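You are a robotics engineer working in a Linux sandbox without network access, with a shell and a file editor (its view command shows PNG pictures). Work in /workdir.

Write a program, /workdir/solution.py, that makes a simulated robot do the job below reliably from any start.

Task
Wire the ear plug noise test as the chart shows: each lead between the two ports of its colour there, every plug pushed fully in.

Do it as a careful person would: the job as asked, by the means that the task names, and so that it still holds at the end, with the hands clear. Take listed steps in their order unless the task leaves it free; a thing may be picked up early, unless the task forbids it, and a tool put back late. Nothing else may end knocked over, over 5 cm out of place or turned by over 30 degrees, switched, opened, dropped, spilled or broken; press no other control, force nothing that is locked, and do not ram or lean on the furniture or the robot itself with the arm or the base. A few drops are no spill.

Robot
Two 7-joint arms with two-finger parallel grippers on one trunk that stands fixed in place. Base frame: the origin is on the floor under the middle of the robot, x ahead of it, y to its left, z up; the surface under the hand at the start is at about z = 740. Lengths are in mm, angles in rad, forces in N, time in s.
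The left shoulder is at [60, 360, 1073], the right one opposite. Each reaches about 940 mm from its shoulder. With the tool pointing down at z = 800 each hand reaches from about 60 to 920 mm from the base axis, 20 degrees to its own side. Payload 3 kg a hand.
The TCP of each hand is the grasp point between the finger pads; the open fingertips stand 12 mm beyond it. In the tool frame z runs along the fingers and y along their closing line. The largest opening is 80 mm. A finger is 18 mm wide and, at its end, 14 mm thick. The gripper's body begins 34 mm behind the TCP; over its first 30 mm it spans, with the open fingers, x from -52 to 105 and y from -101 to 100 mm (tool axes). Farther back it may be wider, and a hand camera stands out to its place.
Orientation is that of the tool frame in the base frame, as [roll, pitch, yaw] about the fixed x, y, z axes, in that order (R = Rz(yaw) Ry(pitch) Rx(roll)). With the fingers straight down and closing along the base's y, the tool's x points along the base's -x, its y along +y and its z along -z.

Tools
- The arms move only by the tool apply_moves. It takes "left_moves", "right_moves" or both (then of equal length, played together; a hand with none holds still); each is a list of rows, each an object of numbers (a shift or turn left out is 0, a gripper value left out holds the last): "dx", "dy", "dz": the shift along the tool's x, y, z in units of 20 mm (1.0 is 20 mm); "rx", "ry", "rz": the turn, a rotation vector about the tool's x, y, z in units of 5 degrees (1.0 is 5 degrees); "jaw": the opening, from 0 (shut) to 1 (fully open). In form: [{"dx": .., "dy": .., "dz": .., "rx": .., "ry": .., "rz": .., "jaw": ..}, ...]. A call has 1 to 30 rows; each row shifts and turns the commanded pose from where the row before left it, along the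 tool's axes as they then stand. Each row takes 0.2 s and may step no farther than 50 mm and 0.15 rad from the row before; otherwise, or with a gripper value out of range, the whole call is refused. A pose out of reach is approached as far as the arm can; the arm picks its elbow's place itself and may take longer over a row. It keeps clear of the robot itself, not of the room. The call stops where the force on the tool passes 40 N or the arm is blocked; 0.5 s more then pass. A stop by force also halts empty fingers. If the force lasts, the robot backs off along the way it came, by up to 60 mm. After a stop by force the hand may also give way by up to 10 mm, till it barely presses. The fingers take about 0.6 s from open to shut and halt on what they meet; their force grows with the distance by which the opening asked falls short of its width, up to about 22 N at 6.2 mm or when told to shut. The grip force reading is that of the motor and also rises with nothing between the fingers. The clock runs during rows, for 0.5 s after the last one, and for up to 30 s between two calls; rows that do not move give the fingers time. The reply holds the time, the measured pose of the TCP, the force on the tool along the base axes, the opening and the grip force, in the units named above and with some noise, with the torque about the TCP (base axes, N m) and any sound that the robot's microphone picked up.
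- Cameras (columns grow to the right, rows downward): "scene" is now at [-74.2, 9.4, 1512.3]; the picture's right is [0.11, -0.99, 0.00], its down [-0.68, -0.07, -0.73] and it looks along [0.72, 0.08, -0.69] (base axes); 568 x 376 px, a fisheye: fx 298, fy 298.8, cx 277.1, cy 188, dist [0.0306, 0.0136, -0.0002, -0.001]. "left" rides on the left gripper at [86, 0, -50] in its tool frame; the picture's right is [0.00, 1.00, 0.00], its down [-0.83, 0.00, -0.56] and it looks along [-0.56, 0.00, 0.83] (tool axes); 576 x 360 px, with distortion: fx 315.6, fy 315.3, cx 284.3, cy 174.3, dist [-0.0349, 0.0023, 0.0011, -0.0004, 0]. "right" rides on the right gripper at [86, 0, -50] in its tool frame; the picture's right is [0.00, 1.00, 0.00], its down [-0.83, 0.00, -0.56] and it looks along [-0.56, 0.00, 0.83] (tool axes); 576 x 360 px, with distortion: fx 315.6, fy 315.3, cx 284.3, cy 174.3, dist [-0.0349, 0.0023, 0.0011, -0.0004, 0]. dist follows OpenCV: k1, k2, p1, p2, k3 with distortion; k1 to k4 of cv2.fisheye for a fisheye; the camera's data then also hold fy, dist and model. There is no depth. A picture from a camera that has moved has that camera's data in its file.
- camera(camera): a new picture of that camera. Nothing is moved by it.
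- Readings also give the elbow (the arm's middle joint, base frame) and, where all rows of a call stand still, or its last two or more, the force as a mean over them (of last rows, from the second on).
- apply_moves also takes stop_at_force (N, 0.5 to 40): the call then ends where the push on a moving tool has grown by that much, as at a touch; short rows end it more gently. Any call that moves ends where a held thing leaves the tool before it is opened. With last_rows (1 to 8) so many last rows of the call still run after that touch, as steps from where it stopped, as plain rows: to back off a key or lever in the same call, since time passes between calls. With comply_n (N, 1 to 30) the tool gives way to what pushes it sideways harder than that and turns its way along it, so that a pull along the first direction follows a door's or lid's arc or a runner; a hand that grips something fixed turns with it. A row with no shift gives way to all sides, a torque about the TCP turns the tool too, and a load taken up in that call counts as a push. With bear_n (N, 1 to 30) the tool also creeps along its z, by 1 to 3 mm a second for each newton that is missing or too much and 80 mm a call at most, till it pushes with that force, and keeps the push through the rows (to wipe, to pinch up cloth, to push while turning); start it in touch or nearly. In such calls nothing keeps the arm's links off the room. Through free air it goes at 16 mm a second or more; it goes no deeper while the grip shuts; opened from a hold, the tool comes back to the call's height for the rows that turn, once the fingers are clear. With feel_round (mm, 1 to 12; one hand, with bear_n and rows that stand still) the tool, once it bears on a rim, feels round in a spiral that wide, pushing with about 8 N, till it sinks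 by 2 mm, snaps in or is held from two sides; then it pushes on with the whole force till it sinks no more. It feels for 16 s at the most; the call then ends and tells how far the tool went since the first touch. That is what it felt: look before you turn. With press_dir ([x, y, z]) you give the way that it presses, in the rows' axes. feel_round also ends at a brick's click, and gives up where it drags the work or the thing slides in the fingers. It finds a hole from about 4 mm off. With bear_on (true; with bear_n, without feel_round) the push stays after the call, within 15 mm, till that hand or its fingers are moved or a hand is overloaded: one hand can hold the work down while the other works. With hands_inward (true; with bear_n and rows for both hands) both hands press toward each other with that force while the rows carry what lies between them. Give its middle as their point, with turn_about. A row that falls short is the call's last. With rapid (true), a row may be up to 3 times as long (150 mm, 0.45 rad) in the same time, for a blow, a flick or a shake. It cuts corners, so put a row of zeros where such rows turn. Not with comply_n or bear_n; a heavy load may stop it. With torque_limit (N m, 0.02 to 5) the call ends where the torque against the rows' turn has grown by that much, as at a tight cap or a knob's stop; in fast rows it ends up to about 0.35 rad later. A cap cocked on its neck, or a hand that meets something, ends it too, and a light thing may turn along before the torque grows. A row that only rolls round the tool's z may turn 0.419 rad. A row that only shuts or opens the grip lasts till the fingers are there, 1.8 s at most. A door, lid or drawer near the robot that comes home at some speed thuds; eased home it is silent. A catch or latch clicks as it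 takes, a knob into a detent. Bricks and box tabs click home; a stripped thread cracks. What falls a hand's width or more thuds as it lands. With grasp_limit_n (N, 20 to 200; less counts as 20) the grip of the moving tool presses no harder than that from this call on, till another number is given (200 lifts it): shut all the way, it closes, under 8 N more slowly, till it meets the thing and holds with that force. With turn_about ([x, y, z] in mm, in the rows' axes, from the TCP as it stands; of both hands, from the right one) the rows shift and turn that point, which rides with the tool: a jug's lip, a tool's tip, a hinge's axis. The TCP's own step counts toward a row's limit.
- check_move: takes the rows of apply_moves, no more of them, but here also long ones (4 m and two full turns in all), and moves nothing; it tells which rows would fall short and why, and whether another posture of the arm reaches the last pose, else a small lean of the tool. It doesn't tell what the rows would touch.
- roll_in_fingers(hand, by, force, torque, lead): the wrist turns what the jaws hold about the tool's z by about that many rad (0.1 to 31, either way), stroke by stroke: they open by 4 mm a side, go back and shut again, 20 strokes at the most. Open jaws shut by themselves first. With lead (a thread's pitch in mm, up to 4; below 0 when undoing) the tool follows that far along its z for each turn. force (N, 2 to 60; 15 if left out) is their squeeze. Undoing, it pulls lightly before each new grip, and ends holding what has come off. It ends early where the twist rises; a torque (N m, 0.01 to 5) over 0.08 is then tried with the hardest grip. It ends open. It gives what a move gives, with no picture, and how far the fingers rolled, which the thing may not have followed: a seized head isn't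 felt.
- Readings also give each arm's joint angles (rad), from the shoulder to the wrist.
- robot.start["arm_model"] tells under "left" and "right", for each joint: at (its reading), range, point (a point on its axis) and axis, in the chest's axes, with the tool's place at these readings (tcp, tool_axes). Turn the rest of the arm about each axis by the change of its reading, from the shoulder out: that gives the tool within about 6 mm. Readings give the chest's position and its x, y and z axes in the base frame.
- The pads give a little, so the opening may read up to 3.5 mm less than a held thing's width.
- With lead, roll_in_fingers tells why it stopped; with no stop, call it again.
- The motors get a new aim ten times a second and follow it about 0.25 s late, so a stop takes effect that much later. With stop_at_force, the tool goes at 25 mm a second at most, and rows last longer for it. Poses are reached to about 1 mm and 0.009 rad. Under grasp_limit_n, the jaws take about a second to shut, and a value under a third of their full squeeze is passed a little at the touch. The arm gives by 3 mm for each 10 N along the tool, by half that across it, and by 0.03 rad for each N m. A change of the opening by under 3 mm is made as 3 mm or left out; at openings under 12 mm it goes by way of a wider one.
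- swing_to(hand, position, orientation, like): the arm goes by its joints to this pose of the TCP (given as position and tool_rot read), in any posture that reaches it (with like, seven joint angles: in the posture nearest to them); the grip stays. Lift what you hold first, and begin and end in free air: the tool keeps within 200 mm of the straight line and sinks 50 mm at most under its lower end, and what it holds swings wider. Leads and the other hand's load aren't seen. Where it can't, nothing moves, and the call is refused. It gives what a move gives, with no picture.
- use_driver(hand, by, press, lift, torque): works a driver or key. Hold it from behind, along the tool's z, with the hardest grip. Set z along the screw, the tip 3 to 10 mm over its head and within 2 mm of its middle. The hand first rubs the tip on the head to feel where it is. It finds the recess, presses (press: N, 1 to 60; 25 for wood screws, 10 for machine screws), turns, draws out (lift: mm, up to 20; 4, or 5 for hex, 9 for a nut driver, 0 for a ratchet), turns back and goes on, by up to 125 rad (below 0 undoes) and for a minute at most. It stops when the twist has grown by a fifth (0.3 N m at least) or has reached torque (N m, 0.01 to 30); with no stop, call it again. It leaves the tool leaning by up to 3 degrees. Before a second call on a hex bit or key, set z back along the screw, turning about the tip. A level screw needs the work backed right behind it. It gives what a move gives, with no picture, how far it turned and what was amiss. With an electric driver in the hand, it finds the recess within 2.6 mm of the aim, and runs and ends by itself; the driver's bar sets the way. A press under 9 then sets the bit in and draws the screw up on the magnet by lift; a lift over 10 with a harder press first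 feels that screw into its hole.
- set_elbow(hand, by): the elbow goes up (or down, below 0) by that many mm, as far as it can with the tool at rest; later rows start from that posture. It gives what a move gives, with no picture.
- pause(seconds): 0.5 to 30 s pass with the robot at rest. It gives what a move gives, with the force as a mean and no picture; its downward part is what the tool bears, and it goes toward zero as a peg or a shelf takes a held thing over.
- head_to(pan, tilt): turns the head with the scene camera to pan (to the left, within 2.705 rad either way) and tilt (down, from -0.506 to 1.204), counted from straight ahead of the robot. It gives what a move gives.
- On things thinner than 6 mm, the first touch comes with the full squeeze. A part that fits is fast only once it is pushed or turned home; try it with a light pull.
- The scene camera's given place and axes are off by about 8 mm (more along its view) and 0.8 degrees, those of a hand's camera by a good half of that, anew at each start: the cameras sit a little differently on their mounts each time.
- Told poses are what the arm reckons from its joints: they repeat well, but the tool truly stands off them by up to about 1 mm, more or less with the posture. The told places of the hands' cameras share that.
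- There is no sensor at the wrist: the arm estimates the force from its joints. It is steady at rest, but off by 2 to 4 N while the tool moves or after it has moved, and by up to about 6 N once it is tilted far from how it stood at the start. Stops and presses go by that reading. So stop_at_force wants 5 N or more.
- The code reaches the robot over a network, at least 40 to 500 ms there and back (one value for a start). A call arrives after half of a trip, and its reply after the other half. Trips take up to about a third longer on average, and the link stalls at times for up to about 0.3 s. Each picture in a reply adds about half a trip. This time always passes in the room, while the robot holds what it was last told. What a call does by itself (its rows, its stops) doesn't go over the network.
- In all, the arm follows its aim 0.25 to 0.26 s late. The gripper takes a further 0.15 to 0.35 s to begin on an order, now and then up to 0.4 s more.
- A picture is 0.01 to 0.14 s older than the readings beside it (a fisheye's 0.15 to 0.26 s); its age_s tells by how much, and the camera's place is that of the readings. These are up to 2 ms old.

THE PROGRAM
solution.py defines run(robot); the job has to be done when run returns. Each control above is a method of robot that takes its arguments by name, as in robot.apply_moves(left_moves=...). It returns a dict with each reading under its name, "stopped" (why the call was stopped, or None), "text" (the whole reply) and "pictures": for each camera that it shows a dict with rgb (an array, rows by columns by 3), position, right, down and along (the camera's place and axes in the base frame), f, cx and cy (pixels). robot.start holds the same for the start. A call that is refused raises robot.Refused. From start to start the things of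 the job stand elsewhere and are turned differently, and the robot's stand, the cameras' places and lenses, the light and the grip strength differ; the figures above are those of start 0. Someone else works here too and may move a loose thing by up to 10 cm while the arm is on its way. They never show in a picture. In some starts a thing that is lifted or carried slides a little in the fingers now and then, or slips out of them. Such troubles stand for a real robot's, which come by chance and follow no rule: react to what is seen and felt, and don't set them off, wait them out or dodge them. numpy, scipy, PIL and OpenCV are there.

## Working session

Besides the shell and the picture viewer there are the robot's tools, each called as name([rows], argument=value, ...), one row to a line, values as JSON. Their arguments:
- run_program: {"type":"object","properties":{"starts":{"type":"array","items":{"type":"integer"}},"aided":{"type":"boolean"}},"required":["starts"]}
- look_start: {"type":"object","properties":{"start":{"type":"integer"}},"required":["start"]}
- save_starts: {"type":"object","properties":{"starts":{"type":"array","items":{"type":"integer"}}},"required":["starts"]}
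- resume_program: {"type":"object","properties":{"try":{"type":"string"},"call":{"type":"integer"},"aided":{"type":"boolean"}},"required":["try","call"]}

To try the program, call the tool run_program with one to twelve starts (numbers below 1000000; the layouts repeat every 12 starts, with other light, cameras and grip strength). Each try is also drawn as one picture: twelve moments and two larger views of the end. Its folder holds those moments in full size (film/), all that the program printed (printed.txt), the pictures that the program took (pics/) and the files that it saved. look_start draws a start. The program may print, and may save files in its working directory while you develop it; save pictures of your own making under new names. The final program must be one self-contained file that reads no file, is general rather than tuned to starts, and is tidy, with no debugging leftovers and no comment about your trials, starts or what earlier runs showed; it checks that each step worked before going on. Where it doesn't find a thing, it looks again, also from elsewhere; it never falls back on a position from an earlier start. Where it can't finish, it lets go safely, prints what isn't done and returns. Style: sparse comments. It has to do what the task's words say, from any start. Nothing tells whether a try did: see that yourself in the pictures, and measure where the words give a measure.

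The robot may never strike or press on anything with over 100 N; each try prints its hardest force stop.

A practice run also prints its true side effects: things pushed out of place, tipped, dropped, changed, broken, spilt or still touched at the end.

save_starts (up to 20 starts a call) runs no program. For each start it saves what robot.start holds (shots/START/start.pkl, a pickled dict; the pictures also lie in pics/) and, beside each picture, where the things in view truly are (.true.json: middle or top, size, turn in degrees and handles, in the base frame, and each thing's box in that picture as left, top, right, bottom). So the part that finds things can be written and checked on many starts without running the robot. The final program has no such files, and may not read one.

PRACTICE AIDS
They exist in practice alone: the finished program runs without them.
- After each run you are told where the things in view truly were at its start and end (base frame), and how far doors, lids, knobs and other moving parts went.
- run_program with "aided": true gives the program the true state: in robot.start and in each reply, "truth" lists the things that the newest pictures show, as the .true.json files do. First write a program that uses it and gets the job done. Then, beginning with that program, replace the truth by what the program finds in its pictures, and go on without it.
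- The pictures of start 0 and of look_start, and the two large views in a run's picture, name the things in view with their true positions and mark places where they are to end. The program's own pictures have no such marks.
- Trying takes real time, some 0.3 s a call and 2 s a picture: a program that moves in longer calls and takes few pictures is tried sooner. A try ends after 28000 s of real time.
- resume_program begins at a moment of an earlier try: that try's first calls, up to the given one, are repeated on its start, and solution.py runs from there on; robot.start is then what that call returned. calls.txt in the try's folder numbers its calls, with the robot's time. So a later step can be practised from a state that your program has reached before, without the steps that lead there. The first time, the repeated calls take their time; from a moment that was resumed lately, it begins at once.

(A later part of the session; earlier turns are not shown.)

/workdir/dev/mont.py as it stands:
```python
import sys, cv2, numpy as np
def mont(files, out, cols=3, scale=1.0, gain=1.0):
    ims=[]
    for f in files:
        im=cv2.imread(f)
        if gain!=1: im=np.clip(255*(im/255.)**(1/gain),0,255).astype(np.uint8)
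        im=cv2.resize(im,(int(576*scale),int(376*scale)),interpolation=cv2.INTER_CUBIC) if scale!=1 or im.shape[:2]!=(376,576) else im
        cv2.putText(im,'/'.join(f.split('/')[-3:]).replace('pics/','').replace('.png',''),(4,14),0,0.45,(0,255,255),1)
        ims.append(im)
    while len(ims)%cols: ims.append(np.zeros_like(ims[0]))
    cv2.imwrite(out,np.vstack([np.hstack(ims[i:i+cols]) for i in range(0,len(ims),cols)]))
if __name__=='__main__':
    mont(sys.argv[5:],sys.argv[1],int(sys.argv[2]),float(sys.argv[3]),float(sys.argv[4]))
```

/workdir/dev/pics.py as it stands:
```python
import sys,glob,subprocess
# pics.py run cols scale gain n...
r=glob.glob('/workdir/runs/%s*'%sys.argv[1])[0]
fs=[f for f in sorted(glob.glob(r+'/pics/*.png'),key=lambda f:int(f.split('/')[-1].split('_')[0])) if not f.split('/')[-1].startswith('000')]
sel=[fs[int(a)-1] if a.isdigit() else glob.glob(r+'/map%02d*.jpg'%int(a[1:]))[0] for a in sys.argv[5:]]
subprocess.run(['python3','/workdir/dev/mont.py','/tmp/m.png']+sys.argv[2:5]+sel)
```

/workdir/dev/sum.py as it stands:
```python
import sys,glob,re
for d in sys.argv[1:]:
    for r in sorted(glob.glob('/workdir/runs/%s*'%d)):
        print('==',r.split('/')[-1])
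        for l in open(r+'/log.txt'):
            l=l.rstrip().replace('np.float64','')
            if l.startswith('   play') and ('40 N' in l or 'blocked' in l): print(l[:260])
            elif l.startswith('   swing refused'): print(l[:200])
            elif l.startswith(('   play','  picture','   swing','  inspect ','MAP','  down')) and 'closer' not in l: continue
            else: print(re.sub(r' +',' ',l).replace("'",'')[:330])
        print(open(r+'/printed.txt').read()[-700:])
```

View /tmp/m.png

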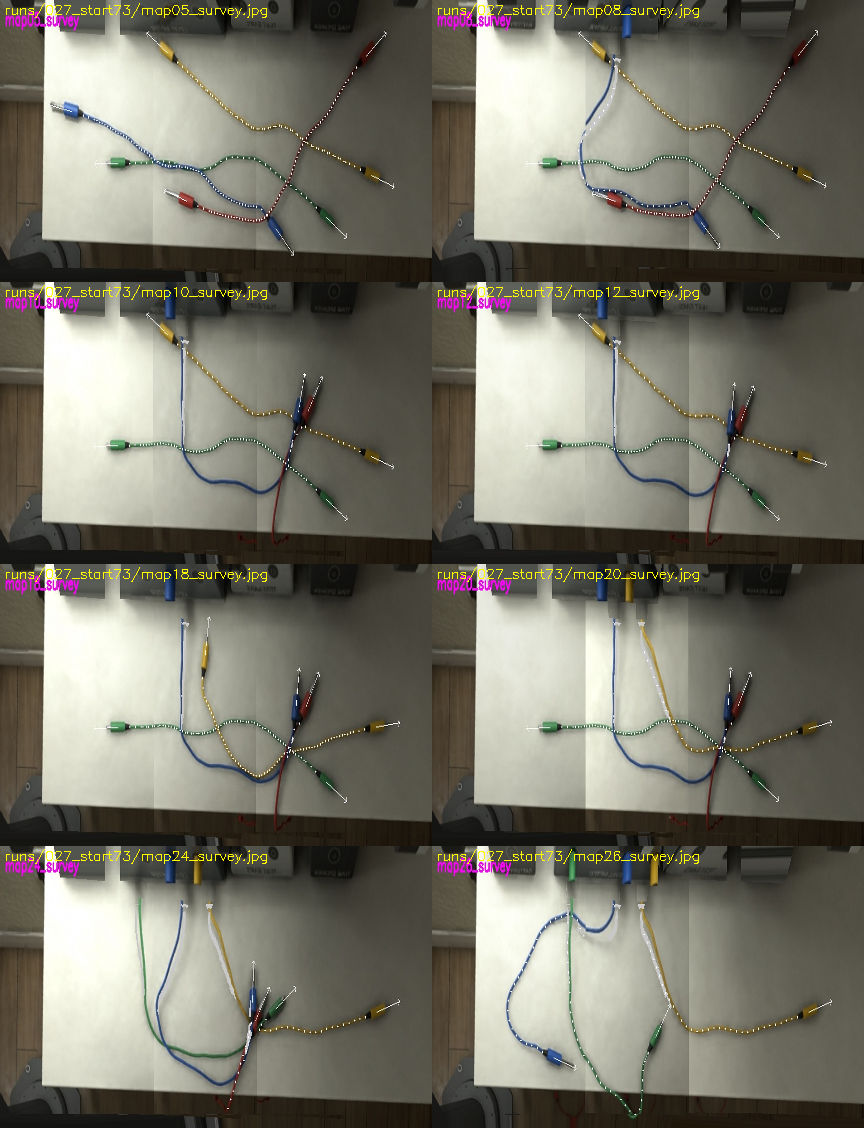

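```bash
cd /workdir; python3 dev/sum.py 027_start78 | grep -v "ring off\|push back\|shut in\|inspect closer" | cut -c1-200 | sed -n 12,90p
```

```text
limits (array([-329., 36.]), array([450., 238.]))
options [(r, 225, 97, 43, 1, 0), (r, -234, 105, -138, 1, 0), (y, 311, 182, 46, 1, 0), (y, -144, 133, -134, 1, 0), (g, -63, 62, -144, 0, 0), (g, -235, 136, -129, 0, 0), (b, -250, 37, -134, 1, 0), (b, 2
 lay blue at (-203, 188, -141)
 pinch -159.0 42.0 deg -61 tilt 24 open 80 over 68 fwd True cost 5.6
options [(r, 225, 97, 43, 2, 0), (r, -234, 105, -138, 2, 0), (y, 312, 181, 46, 2, 0), (y, -144, 133, -132, 2, 0), (g, -228, 138, -109, 1, 0), (g, -66, 44, -114, 1, 0), (b, -182, 215, -130, 0, 0), (b, 
 lay blue at (271, 138, 34)
 pinch 147.0 44.0 deg 297 tilt 24 open 80 over 36 fwd False cost 5.1
options [(r, -234, 104, -137, 1, 0), (r, 219, 144, 75, 1, 0), (y, 311, 182, 46, 2, 0), (y, -144, 133, -133, 2, 0), (g, -209, 148, -116, 1, 0), (g, -65, 42, -112, 1, 0), (b, 280, 137, 35, 0, 0), (b, -1
 lay blue at (-197, 202, -144) regrip
 pinch -152.0 198.0 deg -89 tilt 0 open 22 over -20 fwd True cost 1.1
 regrip: off [ 0.4 -0. 0.6]
 grip blue -185.0 200.0 -144 skew -55 tilt 31 behind 27 -> level meter LEFT back 0
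 held [ 2.2 -0.4 0.1] 0.63
 poke 0 0 depth 8.3 side 0.4 up -0.6
 push [-0.3 -0.1 -0.2] snap F [-12. -1.2 -2.1]
 pushed level meter LEFT snap slid -4.3 short 0.0
options [(r, 208, 151, 70, 2, 0), (r, -239, 104, -136, 2, 0), (y, 311, 182, 46, 1, 0), (y, -144, 133, -132, 1, 0), (g, -207, 142, -106, 1, 0), (g, -65, 42, -113, 1, 0), (b, 248, 127, 128, 0, 0)]
 lay blue at (155, 210, 13)
 pinch 248.0 122.0 deg 308 tilt 0 open 22 over -20 fwd False cost 1.4
options [(r, 207, 151, 70, 1, 0), (r, -239, 105, -138, 1, 0), (y, 311, 182, 46, 0, 0), (y, -144, 133, -133, 0, 0), (g, -207, 143, -104, 0, 0), (g, -64, 42, -111, 0, 0)]
 lay red at (199, 131, 40) regrip
 pinch 204.0 150.0 deg 70 tilt 0 open 22 over -20 fwd True cost -0.1
 regrip: off [ 0.3 -0. 0.2]
 grip red 187.0 132.0 40 skew -30 tilt 31 behind 27 -> test ears RIGHT back 0
 held [ 1.8 -0.4 -0.8] 0.73
 held [ 2.8 -0.2 -0.2] 0.71
 poke 0 0 depth 7.7 side 0.2 up 0.2
 push [-0.2 -0.1 -0.8] snap F [-11.7 -3.7 -1.1]
 pushed test ears RIGHT snap slid -4.2 short 0.0
options [(r, -265, 99, -139, 0, 0), (y, 311, 181, 47, 1, 0), (y, -144, 133, -132, 1, 0), (g, -209, 143, -96, 0, 0), (g, -65, 46, 104, 0, 0)]
 grip red -260.0 99.0 -110 skew 29 tilt 24 behind 21 -> level meter RIGHT back 0
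 held [ 2.9 -0.3 0.1] 0.59
 held [-0.1 -0.4 2.4] 0.59
 held [ 3.7 -0.1 0.1] 0.59
 poke 0 0 depth 7.3 side 0.0 up -0.3
 push [-14.2 -0.2 0.1] None F [-8.9 0. 3.1]
 pushed level meter RIGHT slid -18.2 short 11.5
 press in level meter RIGHT [10. 0. 0.]
 push [-1.3 0.3 -0.3] snap F [-13.7 0.3 2.2]
 pushed level meter RIGHT snap slid -5.3 short 0.0
options [(y, 311, 182, 46, 1, 0), (y, -146, 142, -131, 1, 0), (g, -208, 143, -94, 0, 0), (g, -55, 35, -88, 0, 0)]
 lay green at (161, 128, 6)
 pinch 19.0 126.0 deg -77 tilt 8 open 15 over 76 fwd True cost 5.1
options [(y, 311, 182, 43, 2, 0), (y, -146, 140, -133, 2, 0), (g, 58, 189, -170, 0, 0), (g, 388, -12, -21, 0, 0), (b, 24, 272, 126, 0, 0)]
 lay blue at (45, 333, 81)
 pinch 16.0 229.0 deg 295 tilt 8 open 15 over 172 fwd False cost 2.1
options [(y, 311, 191, 46, 2, 0), (y, -146, 140, -131, 2, 0), (g, 342, 165, 157, 0, 0), (g, 58, 189, -171, 0, 0), (b, -102, 262, 130, 0, 0)]
 lay blue at (35, 352, 88)
 pinch -100.0 219.0 deg 336 tilt 8 open 15 over 200 fwd False cost 2.0
options [(y, 311, 191, 46, 2, 0), (y, -146, 140, -131, 2, 0), (g, 342, 165, 156, 0, 0), (g, 58, 189, -171, 0, 0), (b, -75, 265, 120, 0, 0)]
 lay blue at (30, 355, 90)
 pinch -83.0 222.0 deg 318 tilt 8 open 15 over 204 fwd False cost 1.8
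options [(y, 311, 191, 46, 2, 0), (y, -145, 140, -133, 2, 0), (g, 342, 165, 157, 0, 0), (g, 58, 189, -169, 0, 0), (b, -76, 266, 122, 0, 0)]
 lay blue at (7, 369, 96)
 pinch -81.0 207.0 deg 334 tilt 8 open 15 over 220 fwd False cost 2.3
options [(y, 311, 191, 46, 2, 0), (y, -145, 140, -132, 2, 0), (g, 342, 165, 156, 0, 0), (g, 58, 189, -169, 0, 0), (b, -87, 265, 122, 0, 0)]
 lay blue at (10, 373, 96)
 pinch -92.0 198.0 deg 332 tilt 8 open 15 over 224 fwd False cost 2.6
options [(y, 311, 191, 46, 2, 0), (y, -145, 140, -131, 2, 0), (g, 342, 165, 157, 0, 0), (g, 58, 188, -173, 0, 0), (b, -86, 265, 120, 0, 0)]
 lay blue at (-6, 376, 99)
 pinch -90.0 194.0 deg 334 tilt 8 open 15 over 228 fwd False cost 4.2
SETBACK the blue lead is not in the fingers
options [(y, 311, 191, 45, 2, 0), (y, -145, 140, -131, 2, 0), (g, 342, 165, 157, 0, 0), (g, 58, 189, -171, 0, 0), (b, -87, 263, 123, 0, 0)]
 lay blue at (-138, 404, 125)
 pinch -65.0 133.0 deg 324 tilt 8 open 15 over 296 fwd False cost 4.8
SETBACK the blue lead is not in the fingers
options [(y, 311, 191, 46, 2, 0), (y, -146, 140, -132, 2, 0), (g, 342, 165, 157, 0, 0), (g, 59, 189, -171, 0, 0), (b, -87, 262, 123, 0, 0)]
 lay blue at (40, 353, 88)
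 pinch -93.0 219.0 deg 314 tilt 8 open 15 over 204 fwd False cost 4.9
options [(y, 311, 191, 46, 2, 0), (y, -146, 139, -131, 2, 0), (g, 342, 164, 158, 0, 0), (g, 58, 189, -170, 0, 0), (b, -84, 265, 116, 0, 0)]
 lay blue at (34, 358, 90)
 pinch -95.0 214.0 deg 313 tilt 8 open 15 over 208 fwd False cost 5.1
   play 1 {} [514.4 186.1 753.4] F [ 0.2  0.7 -0.4] op 6.7 q [ 0.3  0.5  0.1  2.5  0.1  0.1 -0.6]  stopped in row 1 (left hand): the force on the tool passed its limit at 40 N (the readings are from a
SETBACK the blue lead is not in the fingers
options [(y, 311, 191, 46, 2, 0), (y, -146, 140, -131, 2, 0), (g, 342, 165, 157, 0, 0), (g, 58, 189, -169, 0, 0), (b, -88, 264, 122, 0, 0)]
 lay blue at (10, 373, 96)
 pinch -93.0 197.0 deg 333 tilt 8 open 15 over 224 fwd False cost 5.6
SETBACK the blue lead is not in the fingers
options [(y, 311, 191, 46, 2, 0), (y, -146, 140, -130, 2, 0), (g, 58, 189, -171, 0, 0), (g, 342, 165, 157, 0, 0), (b, -87, 265, 119, 0, 0)]
```

```bash
cd /workdir; python3 dev/sum.py 027_start79 | grep -v "ring off\|push back\|shut in\|inspect closer" | cut -c1-200 | sed -n 12,45p;  python3 dev/sum.py 027_start83 | grep -v "ring off\|push back\|shut in\|inspect closer" | cut -c1-200 | tail -50
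```

```text
 battery pack [ 532.9 -167. 780.4] -44.8
limits (array([-339., 56.]), array([414., 238.]))
options [(r, -193, 90, -133, 0, 0), (r, 267, 105, 46, 0, 0), (y, 212, 190, 44, 0, 0), (y, -248, 193, -137, 0, 0), (g, 173, 137, 44, 0, 0), (g, -287, 139, -137, 0, 0), (b, 170, 77, 44, 0, 0), (b, -290,
 lay blue at (-140, 231, -112)
 pinch -292.0 75.0 deg 14 tilt 24 open 36 over -29 fwd False cost 5.0
options [(r, 265, 107, 35, 0, 0), (r, -193, 90, -133, 0, 0), (y, -247, 193, -136, 0, 0), (y, 205, 195, 22, 0, 0), (g, 173, 135, 44, 0, 0), (g, -287, 138, -137, 0, 0), (b, 75, 215, -40, 0, 0), (b, 63, 
 grip blue 77.0 216.0 -39 skew 0 tilt 24 behind 16 -> test ears LEFT back 0
 held [-4. -0.5 1.8] 0.59
 held [-3. -0.3 1.4] 0.58
 held [-4.1 -0.1 1.7] 0.56
 poke 0 0 depth 0.2 side 0.4 up -0.3
 again depth 6.7 False F [-1.2 1.1 -4.9]
 push [-0.9 0.3 1.3] snap F [-20.4 -3.6 0.1]
 pushed test ears LEFT snap slid -4.9 short 0.0
options [(r, 265, 107, 34, 1, 0), (r, -193, 90, -136, 1, 0), (y, 205, 195, 23, 0, 0), (y, -247, 193, -136, 0, 0), (g, 173, 136, 44, 0, 0), (g, -287, 138, -137, 0, 0), (b, 147, 268, 140, 0, 0)]
 lay blue at (54, 363, 177)
 pinch 151.0 188.0 deg 320 tilt 8 open 15 over 236 fwd False cost 2.8
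SETBACK the lead is caught on something
options [(r, 265, 107, 34, 1, 0), (r, -193, 90, -134, 1, 0), (y, -247, 193, -134, 1, 0), (y, 206, 195, 23, 1, 0), (g, -287, 138, -136, 0, 0), (g, 173, 136, 45, 0, 0), (b, 162, 268, 141, 1, 0)]
 lay blue at (75, 375, 172)
 pinch 174.0 177.0 deg 310 tilt 8 open 15 over 248 fwd False cost 3.2
SETBACK the blue lead is not in the fingers
options [(r, 265, 107, 35, 1, 0), (r, -193, 90, -134, 1, 0), (y, -247, 193, -135, 1, 0), (y, 206, 195, 23, 1, 0), (g, -287, 138, -136, 0, 0), (g, 173, 136, 43, 0, 0), (b, 162, 269, 138, 1, 0)]
 lay blue at (3, 317, -167)
 pinch 165.0 225.0 deg 295 tilt 8 open 25 over 196 fwd False cost 3.1
options [(r, 265, 107, 36, 1, 0), (r, -193, 90, -135, 1, 0), (y, -245, 193, -133, 1, 0), (y, 209, 191, 26, 1, 0), (g, -287, 138, -136, 0, 0), (g, 173, 136, 44, 0, 0), (b, 183, 269, 128, 0, 0)]
 lay blue at (254, 342, 86)
 pinch 181.0 225.0 deg 314 tilt 8 open 15 over 192 fwd False cost 2.2
   play 1 {} [705.8 312.1 753.6] F [1.2 0.  0.4] op 5.9 q [ 0.1  0.8 -0.   1.9  0.3  0.4 -1. ]  stopped in row 1 (left hand): the force on the tool passed its limit at 40 N (the readings are from afte
SETBACK the blue lead is not in the fingers
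options [(r, 265, 107, 35, 1, 0), (r, -193, 90, -135, 1, 0), (y, -245, 193, -133, 1, 0), (y, 210, 191, 26, 1, 0), (g, -286, 138, -137, 0, 0), (g, 174, 136, 44, 0, 0), (b, 183, 269, 129, 0, 0)]
 lay blue at (254, 342, 86)
 pinch 181.0 225.0 deg 315 tilt 8 open 15 over 192 fwd False cost 3.7
   play 1 {} [705.8 312.5 753.7] F [ 1.1 -0.5  0.2] op 5.9 q [ 0.1  0.8 -0.   1.9  0.3  0.4 -1. ]  stopped in row 1 (left hand): the force on the tool passed its limit at 40 N (the readings are from a
 again depth 6.3 False F [-1.5 -2.9 -2.9]
 push [-2.8 -0.3 -0.5] None F [-24.1 -2.4 2.5]
 push [-2.2 -0.3 -1.3] None F [-29.1 -1.9 1.4]
 push [-0.3 -0.3 -2. ] None F [-32.1 -1.2 -0.3]
 push [ 5.1 -0.3 -0.9] None F [-34.2 -4.1 -2.3]
 push [13.7 -0.2 0.7] None F [-33.6 -3.6 -2.5]
 pushed battery pack POWER slid 10.0 short 0.0
 press in battery pack POWER [13.5 0. 0. ]
 pushed battery pack POWER slid -16.9 short 0.0
 press in battery pack POWER [12.5 0. 0. ]
 pushed battery pack POWER snap slid -13.4 short 0.0
 press in battery pack POWER [ 7.5 -0.5 0. ]
 pushed battery pack POWER slid -13.2 short 0.0
 press in battery pack POWER [7.5 0. 0. ]
 pushed battery pack POWER slid -12.6 short 0.0
 press in battery pack POWER [7.5 0. 0. ]
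 pushed battery pack POWER slid -12.4 short 0.0
options [(y, 331, 160, 40, 0, 0), (y, -126, 186, -131, 0, 0)]
 lay yellow at (-13, 134, -81) regrip
 pinch -117.0 187.0 deg -130 tilt 0 open 19 over -14 fwd True cost 0.5
 regrip: off [-0.3 -0.3 0.2]
 grip yellow -6.0 144.0 -81 skew 49 tilt 31 behind 27 -> level meter TONE back 0
 held [ 4.3 0.6 -1.2] 0.57
 held [ 3.4 0.6 -0.7] 0.56
 poke 0 0 depth 4.9 side 0.2 up -0.2
 again depth 9.4 False F [-4.3 -2.2 0.3]
 push [ 0.8 0.2 -0.1] snap F [-11.4 -5.3 1.5]
 pushed level meter TONE snap slid -3.2 short 0.0
options [(y, 352, 150, 20, 0, 0)]
 grip yellow 343.0 155.0 19 skew 0 tilt 31 behind 27 -> speaker INPUT back 0
 held [-4.4 0.7 1.3] 0.57
 held [0.4 0.7 1.8] 0.57
 poke 0 0 depth 4.6 side 0.7 up -0.8
 again depth 5.0 True F [-2. -2.8 -1.4]
 poke 0 2 depth 1.1 side 0.2 up -1.6
 again depth 6.7 False F [-4.3 -1.8 -0.8]
 push [-4.4 0.7 -0.4] None F [-29. -10. 4.3]
 push [-3.9 0.8 -0.4] None F [-33.1 -10.3 3.7]
   play 2 {'stop_at_force': 32} [902.7 228.9 787.2] F [-11.2   1.9   2.8] op 10.8 q [-0.1  1.3  0.5  0.9 -0.   0.5 -0.9]  stopped in row 2 (left hand): the force on the tool passed its limit at 40 N (
 pushed speaker INPUT slid -5.5 short 0.0
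 STALL in travel
 press in speaker INPUT [ 3.5 -1. 2. ]
 push [-0.5 0.9 -0.5] snap F [-16.2 -8. 1.4]
 pushed speaker INPUT snap slid -4.5 short 0.0
options []
options []
options []
Setback: the green lead is not in the fingers
Not done: no plug is seated in battery pack POWER
```

```bash
cd /workdir; python3 dev/pics.py 027_start78 2 0.75 1 m1 m3 m5 m7 m9 m16 m18 m20; cp /tmp/m.png /tmp/m78.png; python3 dev/pics.py 027_start79 2 0.75 1 m1 m3 m5 m7
```

```text
(no output)
```

View /tmp/m78.png

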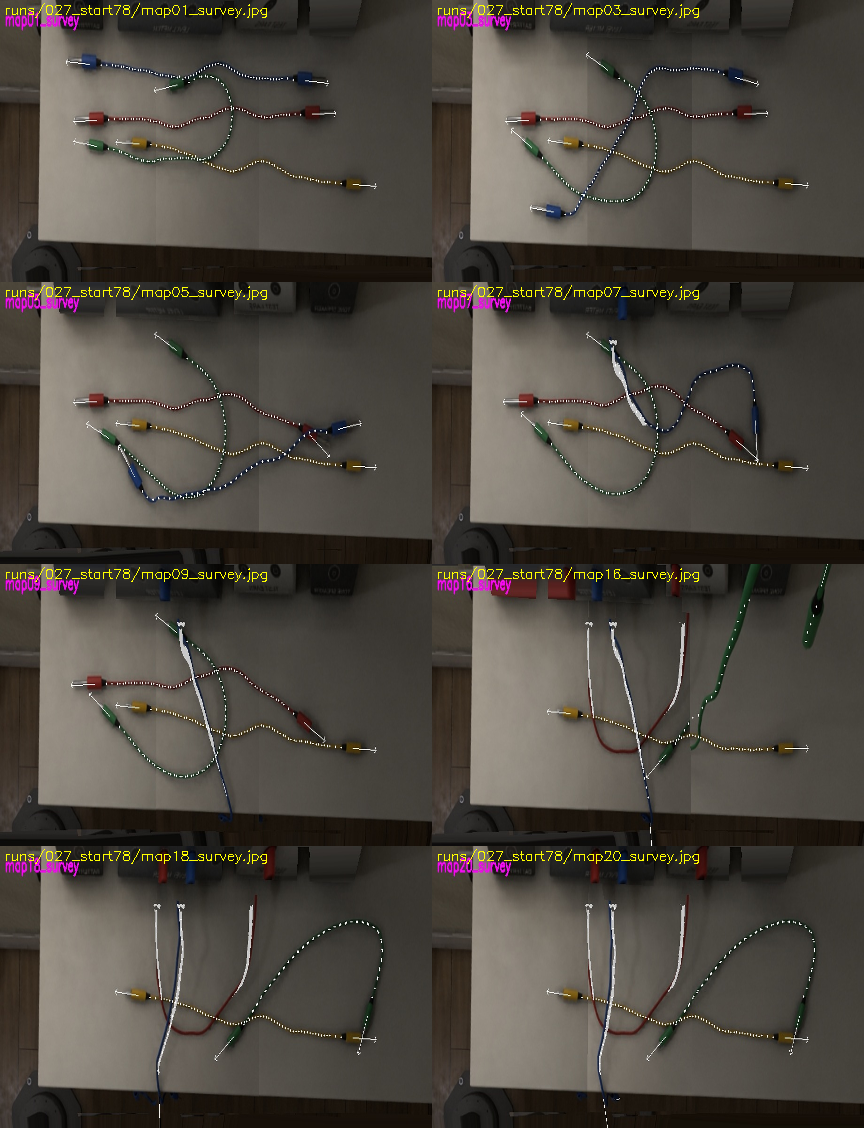

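View /tmp/m.png

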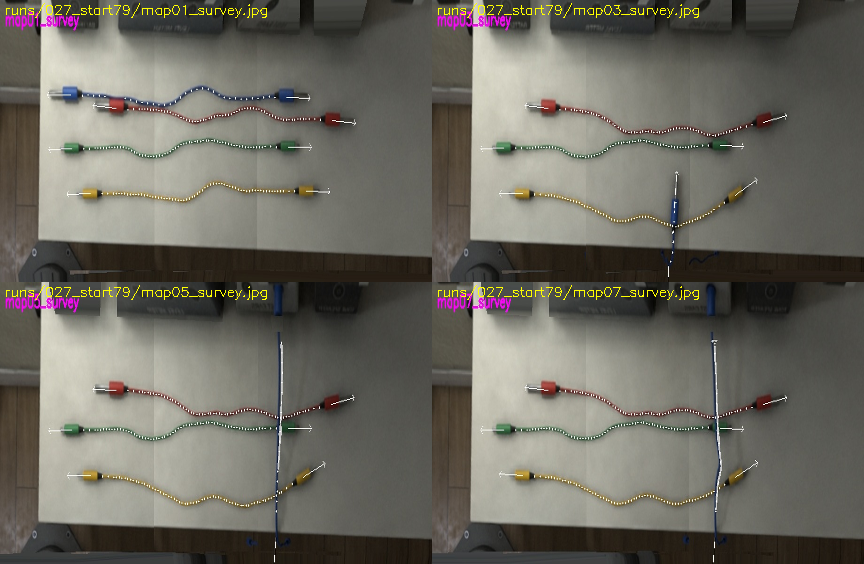

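```bash
cd /workdir; grep -n "lay blue at (-140" -B12 -A28 runs/027_start79/log.txt | cut -c1-190
```

```text
181-MAP map01_survey clock 285.6
182-options [('r', -193, 90, -133, 0, 0), ('r', 267, 105, 46, 0, 0), ('y', 212, 190, 44, 0, 0), ('y', -248, 193, -137, 0, 0), ('g', 173, 137, 44, 0, 0), ('g', -287, 139, -137, 0, 0), ('b', 1
183-  shut in? green 173.0 0.0 0.5
184-   play 12 {} [ 477.9 -120.1  864.9] F [ 0.9 -0.1 -1.2] op 79.7 q [ 1.1  0.5 -0.2  1.9 -0.1  0.6  1.3]  
185-  picture 30 left
186-MAP map02_close clock 291.5
187-   play 2 {} [ 466.4 -122.8  874.6] F [-1.2  0.3 -1.3] op 36.0 q [ 1.3  0.5 -0.4  2.  -0.4  0.5  1.5]  
188-   play 1 {} [ 466.4 -122.8  874.5] F [-1.3  0.4 -1.4] op 36.0 q [ 1.3  0.5 -0.4  2.  -0.4  0.5  1.5]  
189-   play 10 {'stop_at_force': 9} [ 466.4 -123.2  775.6] F [ 0.1  0.  -1. ] op 36.0 q [ 1.3  0.7 -0.4  2.  -0.4  0.4  1.6]  
190-   play 1 {} [ 466.3 -123.1  774.4] F [-0.8 -0.8 -0.9] op 36.0 q [ 1.3  0.7 -0.4  2.  -0.4  0.4  1.6]  
191-   play 18 {'stop_at_force': 6} [ 466.6 -123.   754.9] F [-0.3 -1.2 -1.5] op 36.0 q [ 1.3  0.8 -0.4  1.9 -0.4  0.3  1.6]  stopped in row 18 (left hand): TOUCH; the commanded pose now lie
192-  down: off [ 0.  -0.2  0.3]
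193:  lay blue at (-140, 231, -112) 
194-  pinch -292.0 75.0 deg 14 tilt 24 open 36 over -29 fwd False cost 5.0
195-   play 1 {} [ 466.7 -123.   754.9] F [ 0.4 -1.2 -1.8] op 14.0 q [ 1.3  0.8 -0.4  1.9 -0.4  0.3  1.6]  
196-   play 17 {'stop_at_force': 9} [466.9  89.5 782.8] F [-0.2 -1.1 -0.8] op 13.9 q [ 1.6  0.7 -0.8  2.3  0.2  0.5  1.9]  
197-  picture 31 left
198-   play 5 {'stop_at_force': 8} [468.2  91.3 761. ] F [-1.4 -1.  -0.7] op 13.9 q [ 1.6  0.7 -0.8  2.3  0.3  0.5  1.8]  
199-   play 1 {} [468.1  91.4 760.8] F [-1.4 -0.9 -0.5] op 24.9 q [ 1.6  0.7 -0.8  2.3  0.3  0.5  1.8]  
200-   play 4 {} [468.2  91.8 816. ] F [-0.9 -0.7 -3.1] op 24.9 q [ 1.7  0.6 -0.9  2.3  0.2  0.6  1.8]  
201-   play 1 {} [468.3  91.9 815.8] F [-0.9 -0.5 -3. ] op 79.9 q [ 1.7  0.6 -0.9  2.3  0.2  0.6  1.8]  
202-   play 4 {} [468.3  91.9 969.5] F [ 0.2 -1.4 -2.4] op 79.9 q [ 2.2  0.4 -1.5  2.3  0.1  0.9  1.7]  
203-   swing [-0.6 -0.4 -0.8] [ 0.1 -0.2 -0.1] q [ 0.7  0.1  0.   2.  -0.   1.2 -0.1] 
204-  picture 32 left
205-   swing [0.3 0.1 0. ] [-0.2 -0.1  0. ] q [ 0.5  0.3 -0.1  1.8 -0.1  1.3 -0.4] 
206-  picture 33 left
207-   swing [-0.7 -0.4  0.1] [ 0.1  0.2 -0.1] q [ 0.2  0.7 -0.2  1.1 -0.   1.5 -0.7] 
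208-  picture 34 left
209-MAP map03_survey clock 339.1
210-options [('r', 265, 107, 35, 0, 0), ('r', -193, 90, -133, 0, 0), ('y', -247, 193, -136, 0, 0), ('y', 205, 195, 22, 0, 0), ('g', 173, 135, 44, 0, 0), ('g', -287, 138, -137, 0, 0), ('b', 7
211-  shut in? green 173.0 1.0 1.6
212-   play 5 {} [650.4 220.6 850.3] F [-1.3 -0.9 -1.1] op 79.9 q [ 0.3  0.5 -0.   2.1  0.2  0.4 -0.7]  
213-  picture 35 left
214-MAP map04_close clock 343.6
215-   play 2 {} [636.7 234.4 844.5] F [ 0.  -0.5 -2. ] op 22.4 q [-0.1  0.5  0.4  2.3  0.6  0.1 -1. ]  
216-   play 1 {} [637.6 234.6 800.6] F [-0.5 -1.   0.5] op 22.4 q [-0.1  0.6  0.4  2.2  0.6 -0.  -1.1]  
217-   play 3 {'stop_at_force': 9} [637.5 234.9 776.6] F [-0.2 -0.4 -0.9] op 22.4 q [-0.1  0.7  0.4  2.2  0.6 -0.1 -1.1]  
218-   play 1 {} [637.5 234.9 774.3] F [ 0.   0.8 -1. ] op 22.4 q [-0.2  0.7  0.4  2.2  0.6 -0.1 -1.1]  
219-   play 1 {} [636.4 234.7 774.7] F [ 1.4  0.4 -1.3] op 22.4 q [-0.2  0.7  0.4  2.2  0.6 -0.1 -1.1]  
220-   play 18 {'stop_at_force': 6} [636.7 234.7 755.4] F [-1.5 -0.2 -0.5] op 22.4 q [-0.2  0.7  0.4  2.2  0.6 -0.1 -1.1]  stopped in row 17 (left hand): TOUCH; the commanded pose now lies o
221-  down: off [-0.1  0.   0.8]
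```

```bash
cd /workdir; grep -n "lay blue at (155" -A8 runs/027_start78/log.txt | grep picture; python3 dev/pics.py 027_start79 2 1.0 1.3 30 31 32 33
```

```text
267-  picture 43 left
```

View /tmp/m.png

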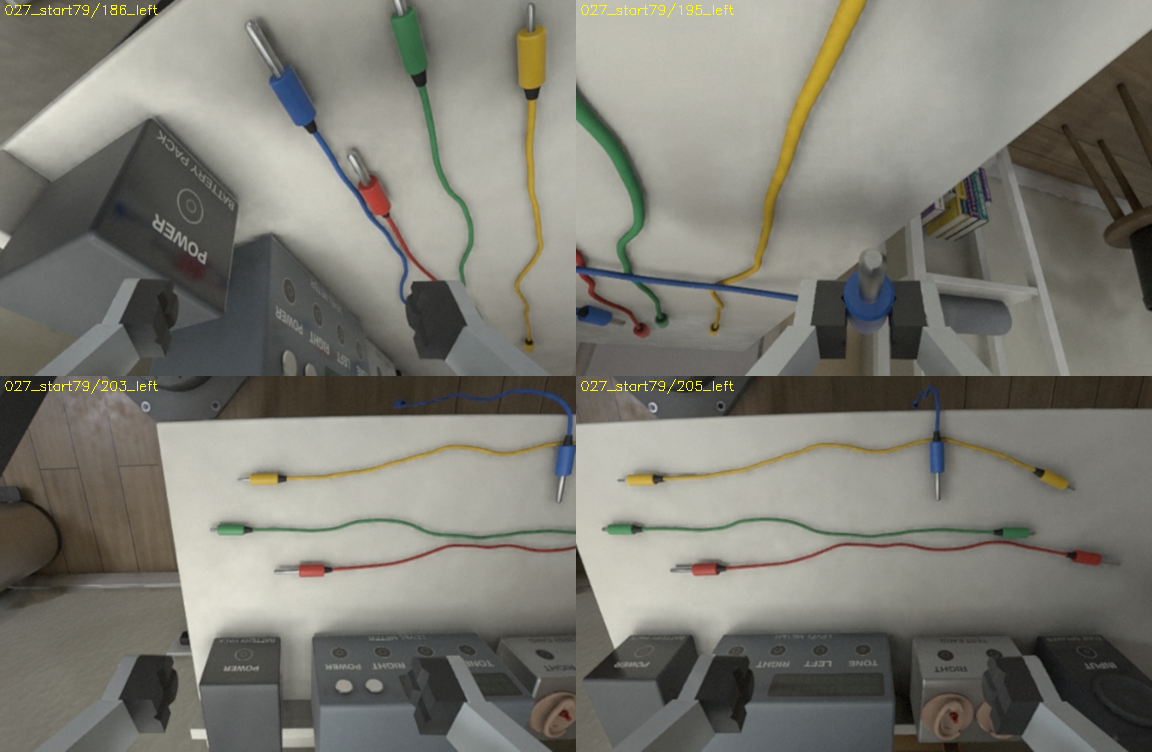

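```bash
cd /workdir; for r in 78 79; do grep -A1 "^  pinch" runs/027_start$r/log.txt | grep -v "^--" | paste - - | sed -E 's/ +/ /g; s/q \[[^]]*\]//; s/F \[[^]]*\]//' | cut -c1-150 | sed -n '2,22p'; echo; done; grep -n "lay blue at (45, 333" -A14 runs/027_start78/log.txt | cut -c1-160
```

```text
 pinch 147.0 44.0 deg 297 tilt 24 open 80 over 36 fwd False cost 5.1	 play 1 {} [806.2 230.6 755.3]  op 2.4  
 pinch -152.0 198.0 deg -89 tilt 0 open 22 over -20 fwd True cost 1.1	 play 1 {} [485.1 135.5 756.6]  op 13.4  
 pinch 248.0 122.0 deg 308 tilt 0 open 22 over -20 fwd False cost 1.4	 play 1 {} [826.3 356.2 752.7]  op 13.7  
 pinch 204.0 150.0 deg 70 tilt 0 open 22 over -20 fwd True cost -0.1	 play 1 {} [774.5 346.1 758.1]  op 13.4  
 pinch 19.0 126.0 deg -77 tilt 8 open 15 over 76 fwd True cost 5.1	 play 1 {} [657.3 201.8 753.7]  op 2.9  
 pinch 16.0 229.0 deg 295 tilt 8 open 15 over 172 fwd False cost 2.1	 play 1 {} [584.8 274.4 753.5]  op 2.6  
 pinch -100.0 219.0 deg 336 tilt 8 open 15 over 200 fwd False cost 2.0	 play 1 {} [508.4 186.7 753.6]  op 3.4  
 pinch -83.0 222.0 deg 318 tilt 8 open 15 over 204 fwd False cost 1.8	 play 1 {} [517.8 200.9 753.6]  op 2.6  
 pinch -81.0 207.0 deg 334 tilt 8 open 15 over 220 fwd False cost 2.3	 play 1 {} [528.7 191.1 753.7]  op 3.1  
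 pinch -92.0 198.0 deg 332 tilt 8 open 15 over 224 fwd False cost 2.6	 play 1 {} [527.7 176.2 753.8]  op 2.4  
 pinch -90.0 194.0 deg 334 tilt 8 open 15 over 228 fwd False cost 4.2	 play 1 {} [532.2 175.2 753.6]  op 0.0  
 pinch -65.0 133.0 deg 324 tilt 8 open 15 over 296 fwd False cost 4.8	 play 1 {} [591.8 147.8 753.8]  op 0.0  
 pinch -93.0 219.0 deg 314 tilt 8 open 15 over 204 fwd False cost 4.9	 play 1 {} [512.3 191.1 753.5]  op 2.9  
 pinch -95.0 214.0 deg 313 tilt 8 open 15 over 208 fwd False cost 5.1	 play 1 {} [514.4 186.1 753.4]  op 6.7  stopped in row 1 (left hand): the force 
 pinch -93.0 197.0 deg 333 tilt 8 open 15 over 224 fwd False cost 5.6	 play 1 {} [527.5 175.3 753.6]  op 0.0  
 pinch -62.0 116.0 deg 347 tilt 8 open 25 over 312 fwd False cost 6.1	 play 1 {} [605.3 138.6 753.4]  op 0.0  
 pinch -59.0 102.0 deg 321 tilt 8 open 15 over 328 fwd False cost 7.4	 play 1 {} [618.5 129.9 753.6]  op 0.0  
 pinch -64.0 134.0 deg 327 tilt 8 open 15 over 296 fwd False cost 6.8	 play 1 {} [592. 149. 753.7]  op 0.0  
 pinch -94.0 199.0 deg 329 tilt 8 open 15 over 224 fwd False cost 7.0	 play 1 {} [525.1 175.8 753.5]  op 0.0  
 pinch -95.0 214.0 deg 311 tilt 8 open 15 over 208 fwd False cost 6.6	 play 1 {} [514.8 185.6 753.6]  op 0.0  
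 pinch -61.0 117.0 deg 321 tilt 8 open 15 over 312 fwd False cost 7.4	 play 1 {} [606.2 139. 753.7]  op 0.0  

 pinch 151.0 188.0 deg 320 tilt 8 open 15 over 236 fwd False cost 2.8	 play 1 {} [710.5 265.7 753.6]  op 2.7  
 pinch 174.0 177.0 deg 310 tilt 8 open 15 over 248 fwd False cost 3.2	 play 1 {} [733.9 272.6 753.8]  op 0.0  
 pinch 165.0 225.0 deg 295 tilt 8 open 25 over 196 fwd False cost 3.1	 play 1 {} [694.2 301.1 753.7]  op 3.1  
 pinch 181.0 225.0 deg 314 tilt 8 open 15 over 192 fwd False cost 2.2	 play 1 {} [705.8 312.1 753.6]  op 5.9  stopped in row 1 (left hand): the force 
 pinch 181.0 225.0 deg 315 tilt 8 open 15 over 192 fwd False cost 3.7	 play 1 {} [705.8 312.5 753.7]  op 5.9  stopped in row 1 (left hand): the force 
 pinch 175.0 160.0 deg 302 tilt 8 open 15 over 260 fwd False cost 3.8	 play 1 {} [746.8 260.9 753.6]  op 0.0  
 pinch 179.0 175.0 deg 304 tilt 8 open 15 over 244 fwd False cost 4.8	 play 1 {} [738.4 274.9 753.6]  op 0.0  
 pinch 181.0 223.0 deg 314 tilt 8 open 15 over 196 fwd False cost 5.2	 play 1 {} [706.9 311. 753.6]  op 0.0  
 pinch 175.0 160.0 deg 302 tilt 8 open 15 over 260 fwd False cost 5.3	 play 1 {} [747. 261.3 753.6]  op 0.0  
 pinch 179.0 177.0 deg 304 tilt 8 open 15 over 240 fwd False cost 6.5	 play 1 {} [737.5 276.1 753.6]  op 0.0  
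 pinch 168.0 104.0 deg 307 tilt 8 open 15 over 316 fwd False cost 6.7	 play 1 {} [779. 215.6 753.7]  op 0.0  
 pinch 181.0 225.0 deg 315 tilt 8 open 15 over 192 fwd False cost 6.7	 play 1 {} [706.2 312.2 753.7]  op 0.0  
 pinch 175.0 160.0 deg 302 tilt 8 open 15 over 260 fwd False cost 6.8	 play 1 {} [747.4 261.6 753.6]  op 0.0  
 pinch 165.0 89.0 deg 308 tilt 8 open 15 over 332 fwd False cost 8.2	 play 1 {} [789.3 203.2 753.7]  op 0.0  stopped in row 1 (left hand): the force o
 pinch 179.0 175.0 deg 304 tilt 8 open 15 over 244 fwd False cost 7.8	 play 1 {} [738.5 275.3 753.6]  op 0.0  
 pinch 181.0 225.0 deg 315 tilt 8 open 15 over 192 fwd False cost 8.2	 play 1 {} [706.1 312.2 753.6]  op 0.0  
 pinch 167.0 104.0 deg 306 tilt 8 open 15 over 316 fwd False cost 8.2	 play 1 {} [779.3 215.5 753.7]  op 0.0  
 pinch 176.0 162.0 deg 301 tilt 8 open 15 over 256 fwd False cost 8.3	 play 1 {} [746.3 263.2 753.6]  op 0.0  
 pinch 164.0 73.0 deg 307 tilt 16 open 15 over 348 fwd False cost 9.9	 play 1 {} [798.7 190.1 754.5]  op 0.0  
 pinch 166.0 88.0 deg 308 tilt 8 open 15 over 332 fwd False cost 9.7	 play 1 {} [790.5 201.3 753.7]  op 0.0  
 pinch 179.0 176.0 deg 304 tilt 8 open 15 over 244 fwd False cost 9.3	 play 1 {} [738.1 275.9 753.6]  op 0.0  

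468:  lay blue at (45, 333, 81) 
469-  pinch 16.0 229.0 deg 295 tilt 8 open 15 over 172 fwd False cost 2.1
470-   play 1 {} [584.8 274.4 753.5] F [-0.1 -0.2  4.4] op 2.6 q [ 0.1  0.6  0.1  2.3  0.3  0.2 -1.3]  
471-   play 17 {'stop_at_force': 9} [507.1 196.8 781.7] F [ 2.  -0.4 -1.1] op 2.6 q [ 0.1  0.4  0.2  2.5  0.2  0.3 -1.6]  
472-  picture 76 left
473-   play 7 {'stop_at_force': 8} [503.8 174.7 759.7] F [ 0.1  1.8 -1.4] op 2.6 q [ 0.2  0.5  0.2  2.4  0.2  0.2 -1.6]  
474-   play 1 {} [503.8 174.8 759.8] F [ 0.3  1.7 -1.5] op 14.6 q [ 0.2  0.5  0.2  2.4  0.2  0.2 -1.6]  
475-   play 1 {} [503.7 174.9 759.8] F [ 0.1  1.7 -1.4] op 24.7 q [ 0.2  0.5  0.2  2.4  0.2  0.2 -1.6]  
476-   play 4 {} [503.5 175.3 815.1] F [-0.4 -1.6 -1.8] op 24.7 q [ 0.2  0.3  0.2  2.5  0.2  0.3 -1.6]  
477-   play 1 {} [503.6 175.3 815. ] F [-0.4 -1.6 -1.7] op 79.7 q [ 0.2  0.3  0.2  2.5  0.2  0.3 -1.6]  
478-   play 4 {} [503.8 175.7 971.4] F [ 0.  -0.5 -0.2] op 79.7 q [ 0.1 -0.1  0.2  2.4  0.2  0.8 -1.5]  
479-   swing [0.2 0.5 0.2] [-0.2 -0.1  0. ] q [ 0.3  0.   0.4  2.2 -0.   1.2 -0.1] 
480-  picture 77 left
481-   swing [0.1 0.5 0.8] [-0.  -0.1  0.3] q [ 0.3  0.2  0.   1.9 -0.1  1.2 -0.5] 
482-  picture 78 left
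```

```bash
cd /workdir; grep -n "battery pack POWER back" -A75 runs/027_start83/log.txt | tail -76 | sed -E 's/ +/ /g; s/q \[[^]]*\]//' | grep -v "swing\|inspect level\|inspect test" | cut -c1-170; grep "battery" runs/027_start83/log.txt | head -20
```

```text
605: grip green 154.0 199.0 40 skew 0 tilt 31 behind 27 -> battery pack POWER back 0
606- play 1 {} [703. 273.8 755.3] F [-1.7 0.5 2.1] op 10.4  
607- play 31 {'stop_at_force': 9} [457.7 -88.3 834. ] F [-4.3 -0.7 -0.6] op 10.4  
608- play 31 {'stop_at_force': 9} [457.8 -88.2 833.9] F [-3.9 -1.2 -0.7] op 10.4  
609- play 1 {} [458.5 -88.7 819.2] F [-2.5 -1.7 -0.2] op 10.4  
610- picture 95 left
611- held [1. 1.2 2.2] 0.57
612- play 2 {} [468.9 -77.6 818.8] F [-3.3 -3.9 -0.3] op 10.4  
613- picture 96 left
614- held [0.7 1. 2.2] 0.60
615- ring off left 0.22 up -0.11 like 0.94 score 0.87
616- play 3 {'stop_at_force': 9} [ 498.2 -128. 786.2] F [-1.8 -2.1 1.9] op 10.4  
617- play 1 {} [ 504.6 -133.8 786.4] F [-3.4 -1.1 -0.3] op 10.4  
618- play 1 {} [ 503.4 -135.7 787.8] F [-1.9 0.2 -0.1] op 10.4  
619- play 1 {} [ 504.3 -134.5 786.7] F [-3. -1.6 0.5] op 10.4  
620- play 1 {} [ 504.3 -134.4 786.7] F [-3. -1.5 0.5] op 10.4  
621- play 13 {'stop_at_force': 6} [ 511.2 -141.1 786.2] F [-5.1 -0.9 1.7] op 10.4  stopped in row 13 (left hand): TOUCH; the commanded pose now lies on the row's line, as
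622- poke 0 0 depth 4.6 side 0.4 up -0.9
623- play 8 {'stop_at_force': 9} [ 511.3 -141.3 786.2] F [-4. -1.8 1.1] op 10.4  stopped in row 5 (left hand): TOUCH; the commanded pose now lies on the row's line, as fa
624- again depth 4.9 True F [-1.6 -4.1 1.1]
625- play 1 {} [ 504.9 -135.1 787.3] F [-1.7 -2.9 -0.3] op 10.4  
626- play 1 {} [ 503.9 -135.6 789.4] F [-1.1 -2.9 0.7] op 10.4  
627- play 1 {} [ 504.6 -134. 788.7] F [-1.1 -4. 1.5] op 10.4  
628- play 1 {} [ 503.8 -135.2 789.2] F [-3.3 -2.6 0. ] op 10.4  
629- play 1 {} [ 503.6 -134.4 788.8] F [-3.2 -2.7 -0.1] op 10.4  
630- play 13 {'stop_at_force': 6} [ 509.9 -139.7 787.4] F [-3.2 -0.3 -0.2] op 10.4  stopped in row 12 (left hand): TOUCH; the commanded pose now lies on the row's line, a
631- poke 0 2 depth 2.7 side 0.5 up -1.7
632- play 8 {'stop_at_force': 9} [ 512.7 -142. 787.4] F [-3.1 -1. -2.9] op 10.4  stopped in row 8 (left hand): TOUCH; the commanded pose now lies on the row's line, as fa
633- again depth 6.3 False F [-1.5 -2.9 -2.9]
634- play 3 {'stop_at_force': 12} [ 512.7 -142. 787.4] F [-8.7 4.7 0.2] op 10.4  
635- play 3 {'stop_at_force': 32} [ 513.1 -142.8 786.9] F [-18.9 15.1 2.5] op 10.4  
636- push [-2.8 -0.3 -0.5] None F [-24.1 -2.4 2.5]
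637- play 2 {'stop_at_force': 32} [ 513.5 -143.2 786.1] F [-22.2 18.9 1.4] op 10.4  
638- push [-2.2 -0.3 -1.3] None F [-29.1 -1.9 1.4]
639- play 2 {'stop_at_force': 32} [ 514.9 -144.5 785.4] F [-23.8 21.5 -0.3] op 10.4  
640- push [-0.3 -0.3 -2. ] None F [-32.1 -1.2 -0.3]
641- play 3 {'stop_at_force': 32} [ 518.8 -148.3 786.5] F [-27.4 20.9 -2.3] op 10.4  
642- push [ 5.1 -0.3 -0.9] None F [-34.2 -4.1 -2.3]
643- play 4 {'stop_at_force': 32} [ 525. -154.3 788.1] F [-26.6 20.8 -2.5] op 10.4  
644- push [13.7 -0.2 0.7] None F [-33.6 -3.6 -2.5]
645- play 4 {'stop_at_force': 32} [ 525.2 -154.5 788.3] F [-5.8 2.9 -1.8] op 10.4  stopped in row 3 (left hand): the force on the tool passed its limit at 45 N (the readi
646- pushed battery pack POWER slid 10.0 short 0.0
647- play 1 {'stop_at_force': 26} [ 525.3 -154.4 788.3] F [-3.8 0.6 -1.6] op 10.4  
648- play 1 {} [ 525. -154.4 787.6] F [-3.1 -1.7 0. ] op 23.4  
649- play 7 {} [ 493.5 -122.8 857.6] F [-1.7 -0.6 -0.1] op 23.4  
650- picture 97 left
651- play 5 {} [419.3 -42. 969.1] F [-2.3 -1.5 0.6] op 23.4  
653- picture 98 left
655- picture 99 left
657- picture 100 left
663- inspect battery pack POWER [13. -0.5 -3. ] 0.65
664- play 13 {} [ 460.9 -145.9 915.3] F [-2.7 -1.6 0.5] op 23.4  
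665- picture 101 left
666- inspect closer battery pack POWER [13. -0.5 0. ] 0.67 False
667- play 2 {} [515.9 -90. 915.6] F [-1.7 -0.2 -1.6] op 23.4  
668- picture 102 left
669- inspect closer battery pack POWER [13.5 0. 0. ] 0.68 False
670-MAP map22_survey clock 949.4
671- press in battery pack POWER [13.5 0. 0. ]
672- play 4 {} [ 478.6 -109.2 859.8] F [-1.5 -2.7 1.5] op 23.4  
673- play 3 {} [ 498. -128. 817.3] F [-0.9 0.7 0.4] op 23.4  
674- play 12 {'stop_at_force': 8} [ 510.9 -140.7 788.9] F [-3. -0.6 1.9] op 23.4  
675- play 1 {} [ 510.9 -140.7 789.1] F [-2.8 -0.4 2. ] op 10.4  
676- play 8 {'stop_at_force': 32} [ 513. -142.8 785.9] F [-5.3 0.1 3.4] op 10.4  stopped in row 8 (left hand): TOUCH; the commanded pose now lies on the row's line, as fa
677- pushed battery pack POWER slid -16.9 short 0.0
678- play 1 {'stop_at_force': 26} [ 513. -142.8 785.8] F [-3. -1.7 2.7] op 10.4  
679- play 1 {} [ 513.1 -142.7 784.7] F [-1.8 -2. 0.5] op 22.5  
680- play 7 {} [ 480.1 -110.6 854.6] F [-1.1 -0.2 -1.1] op 22.5  
  battery pack [ 517.  -144.6  780.5] -42.5
  push back battery pack POWER by 16.4 False
  push back battery pack POWER by 26.5 True
  push back battery pack POWER by 26.2 True
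  push back battery pack POWER by 26.2 True
  battery pack [ 534.7 -163.4  780.5] -44.2
  grip green 132.0 204.0 24 skew -22 tilt 31 behind 27 -> battery pack POWER back 0
  grip green 154.0 199.0 40 skew 0 tilt 31 behind 27 -> battery pack POWER back 0
  pushed battery pack POWER  slid 10.0 short 0.0
  inspect battery pack POWER [13.  -0.5 -3. ] 0.65
  inspect closer battery pack POWER [13.  -0.5  0. ] 0.67 False
  inspect closer battery pack POWER [13.5  0.   0. ] 0.68 False
  press in battery pack POWER [13.5  0.   0. ]
  pushed battery pack POWER  slid -16.9 short 0.0
  inspect battery pack POWER [12.5 -1.  -2. ] 0.63
  inspect closer battery pack POWER [13.  0.  0.] 0.63 False
  inspect closer battery pack POWER [12.5  0.   0. ] 0.67 False
  press in battery pack POWER [12.5  0.   0. ]
  pushed battery pack POWER snap slid -13.4 short 0.0
  inspect battery pack POWER [ 7.5 -1.5 -2. ] 0.60
```

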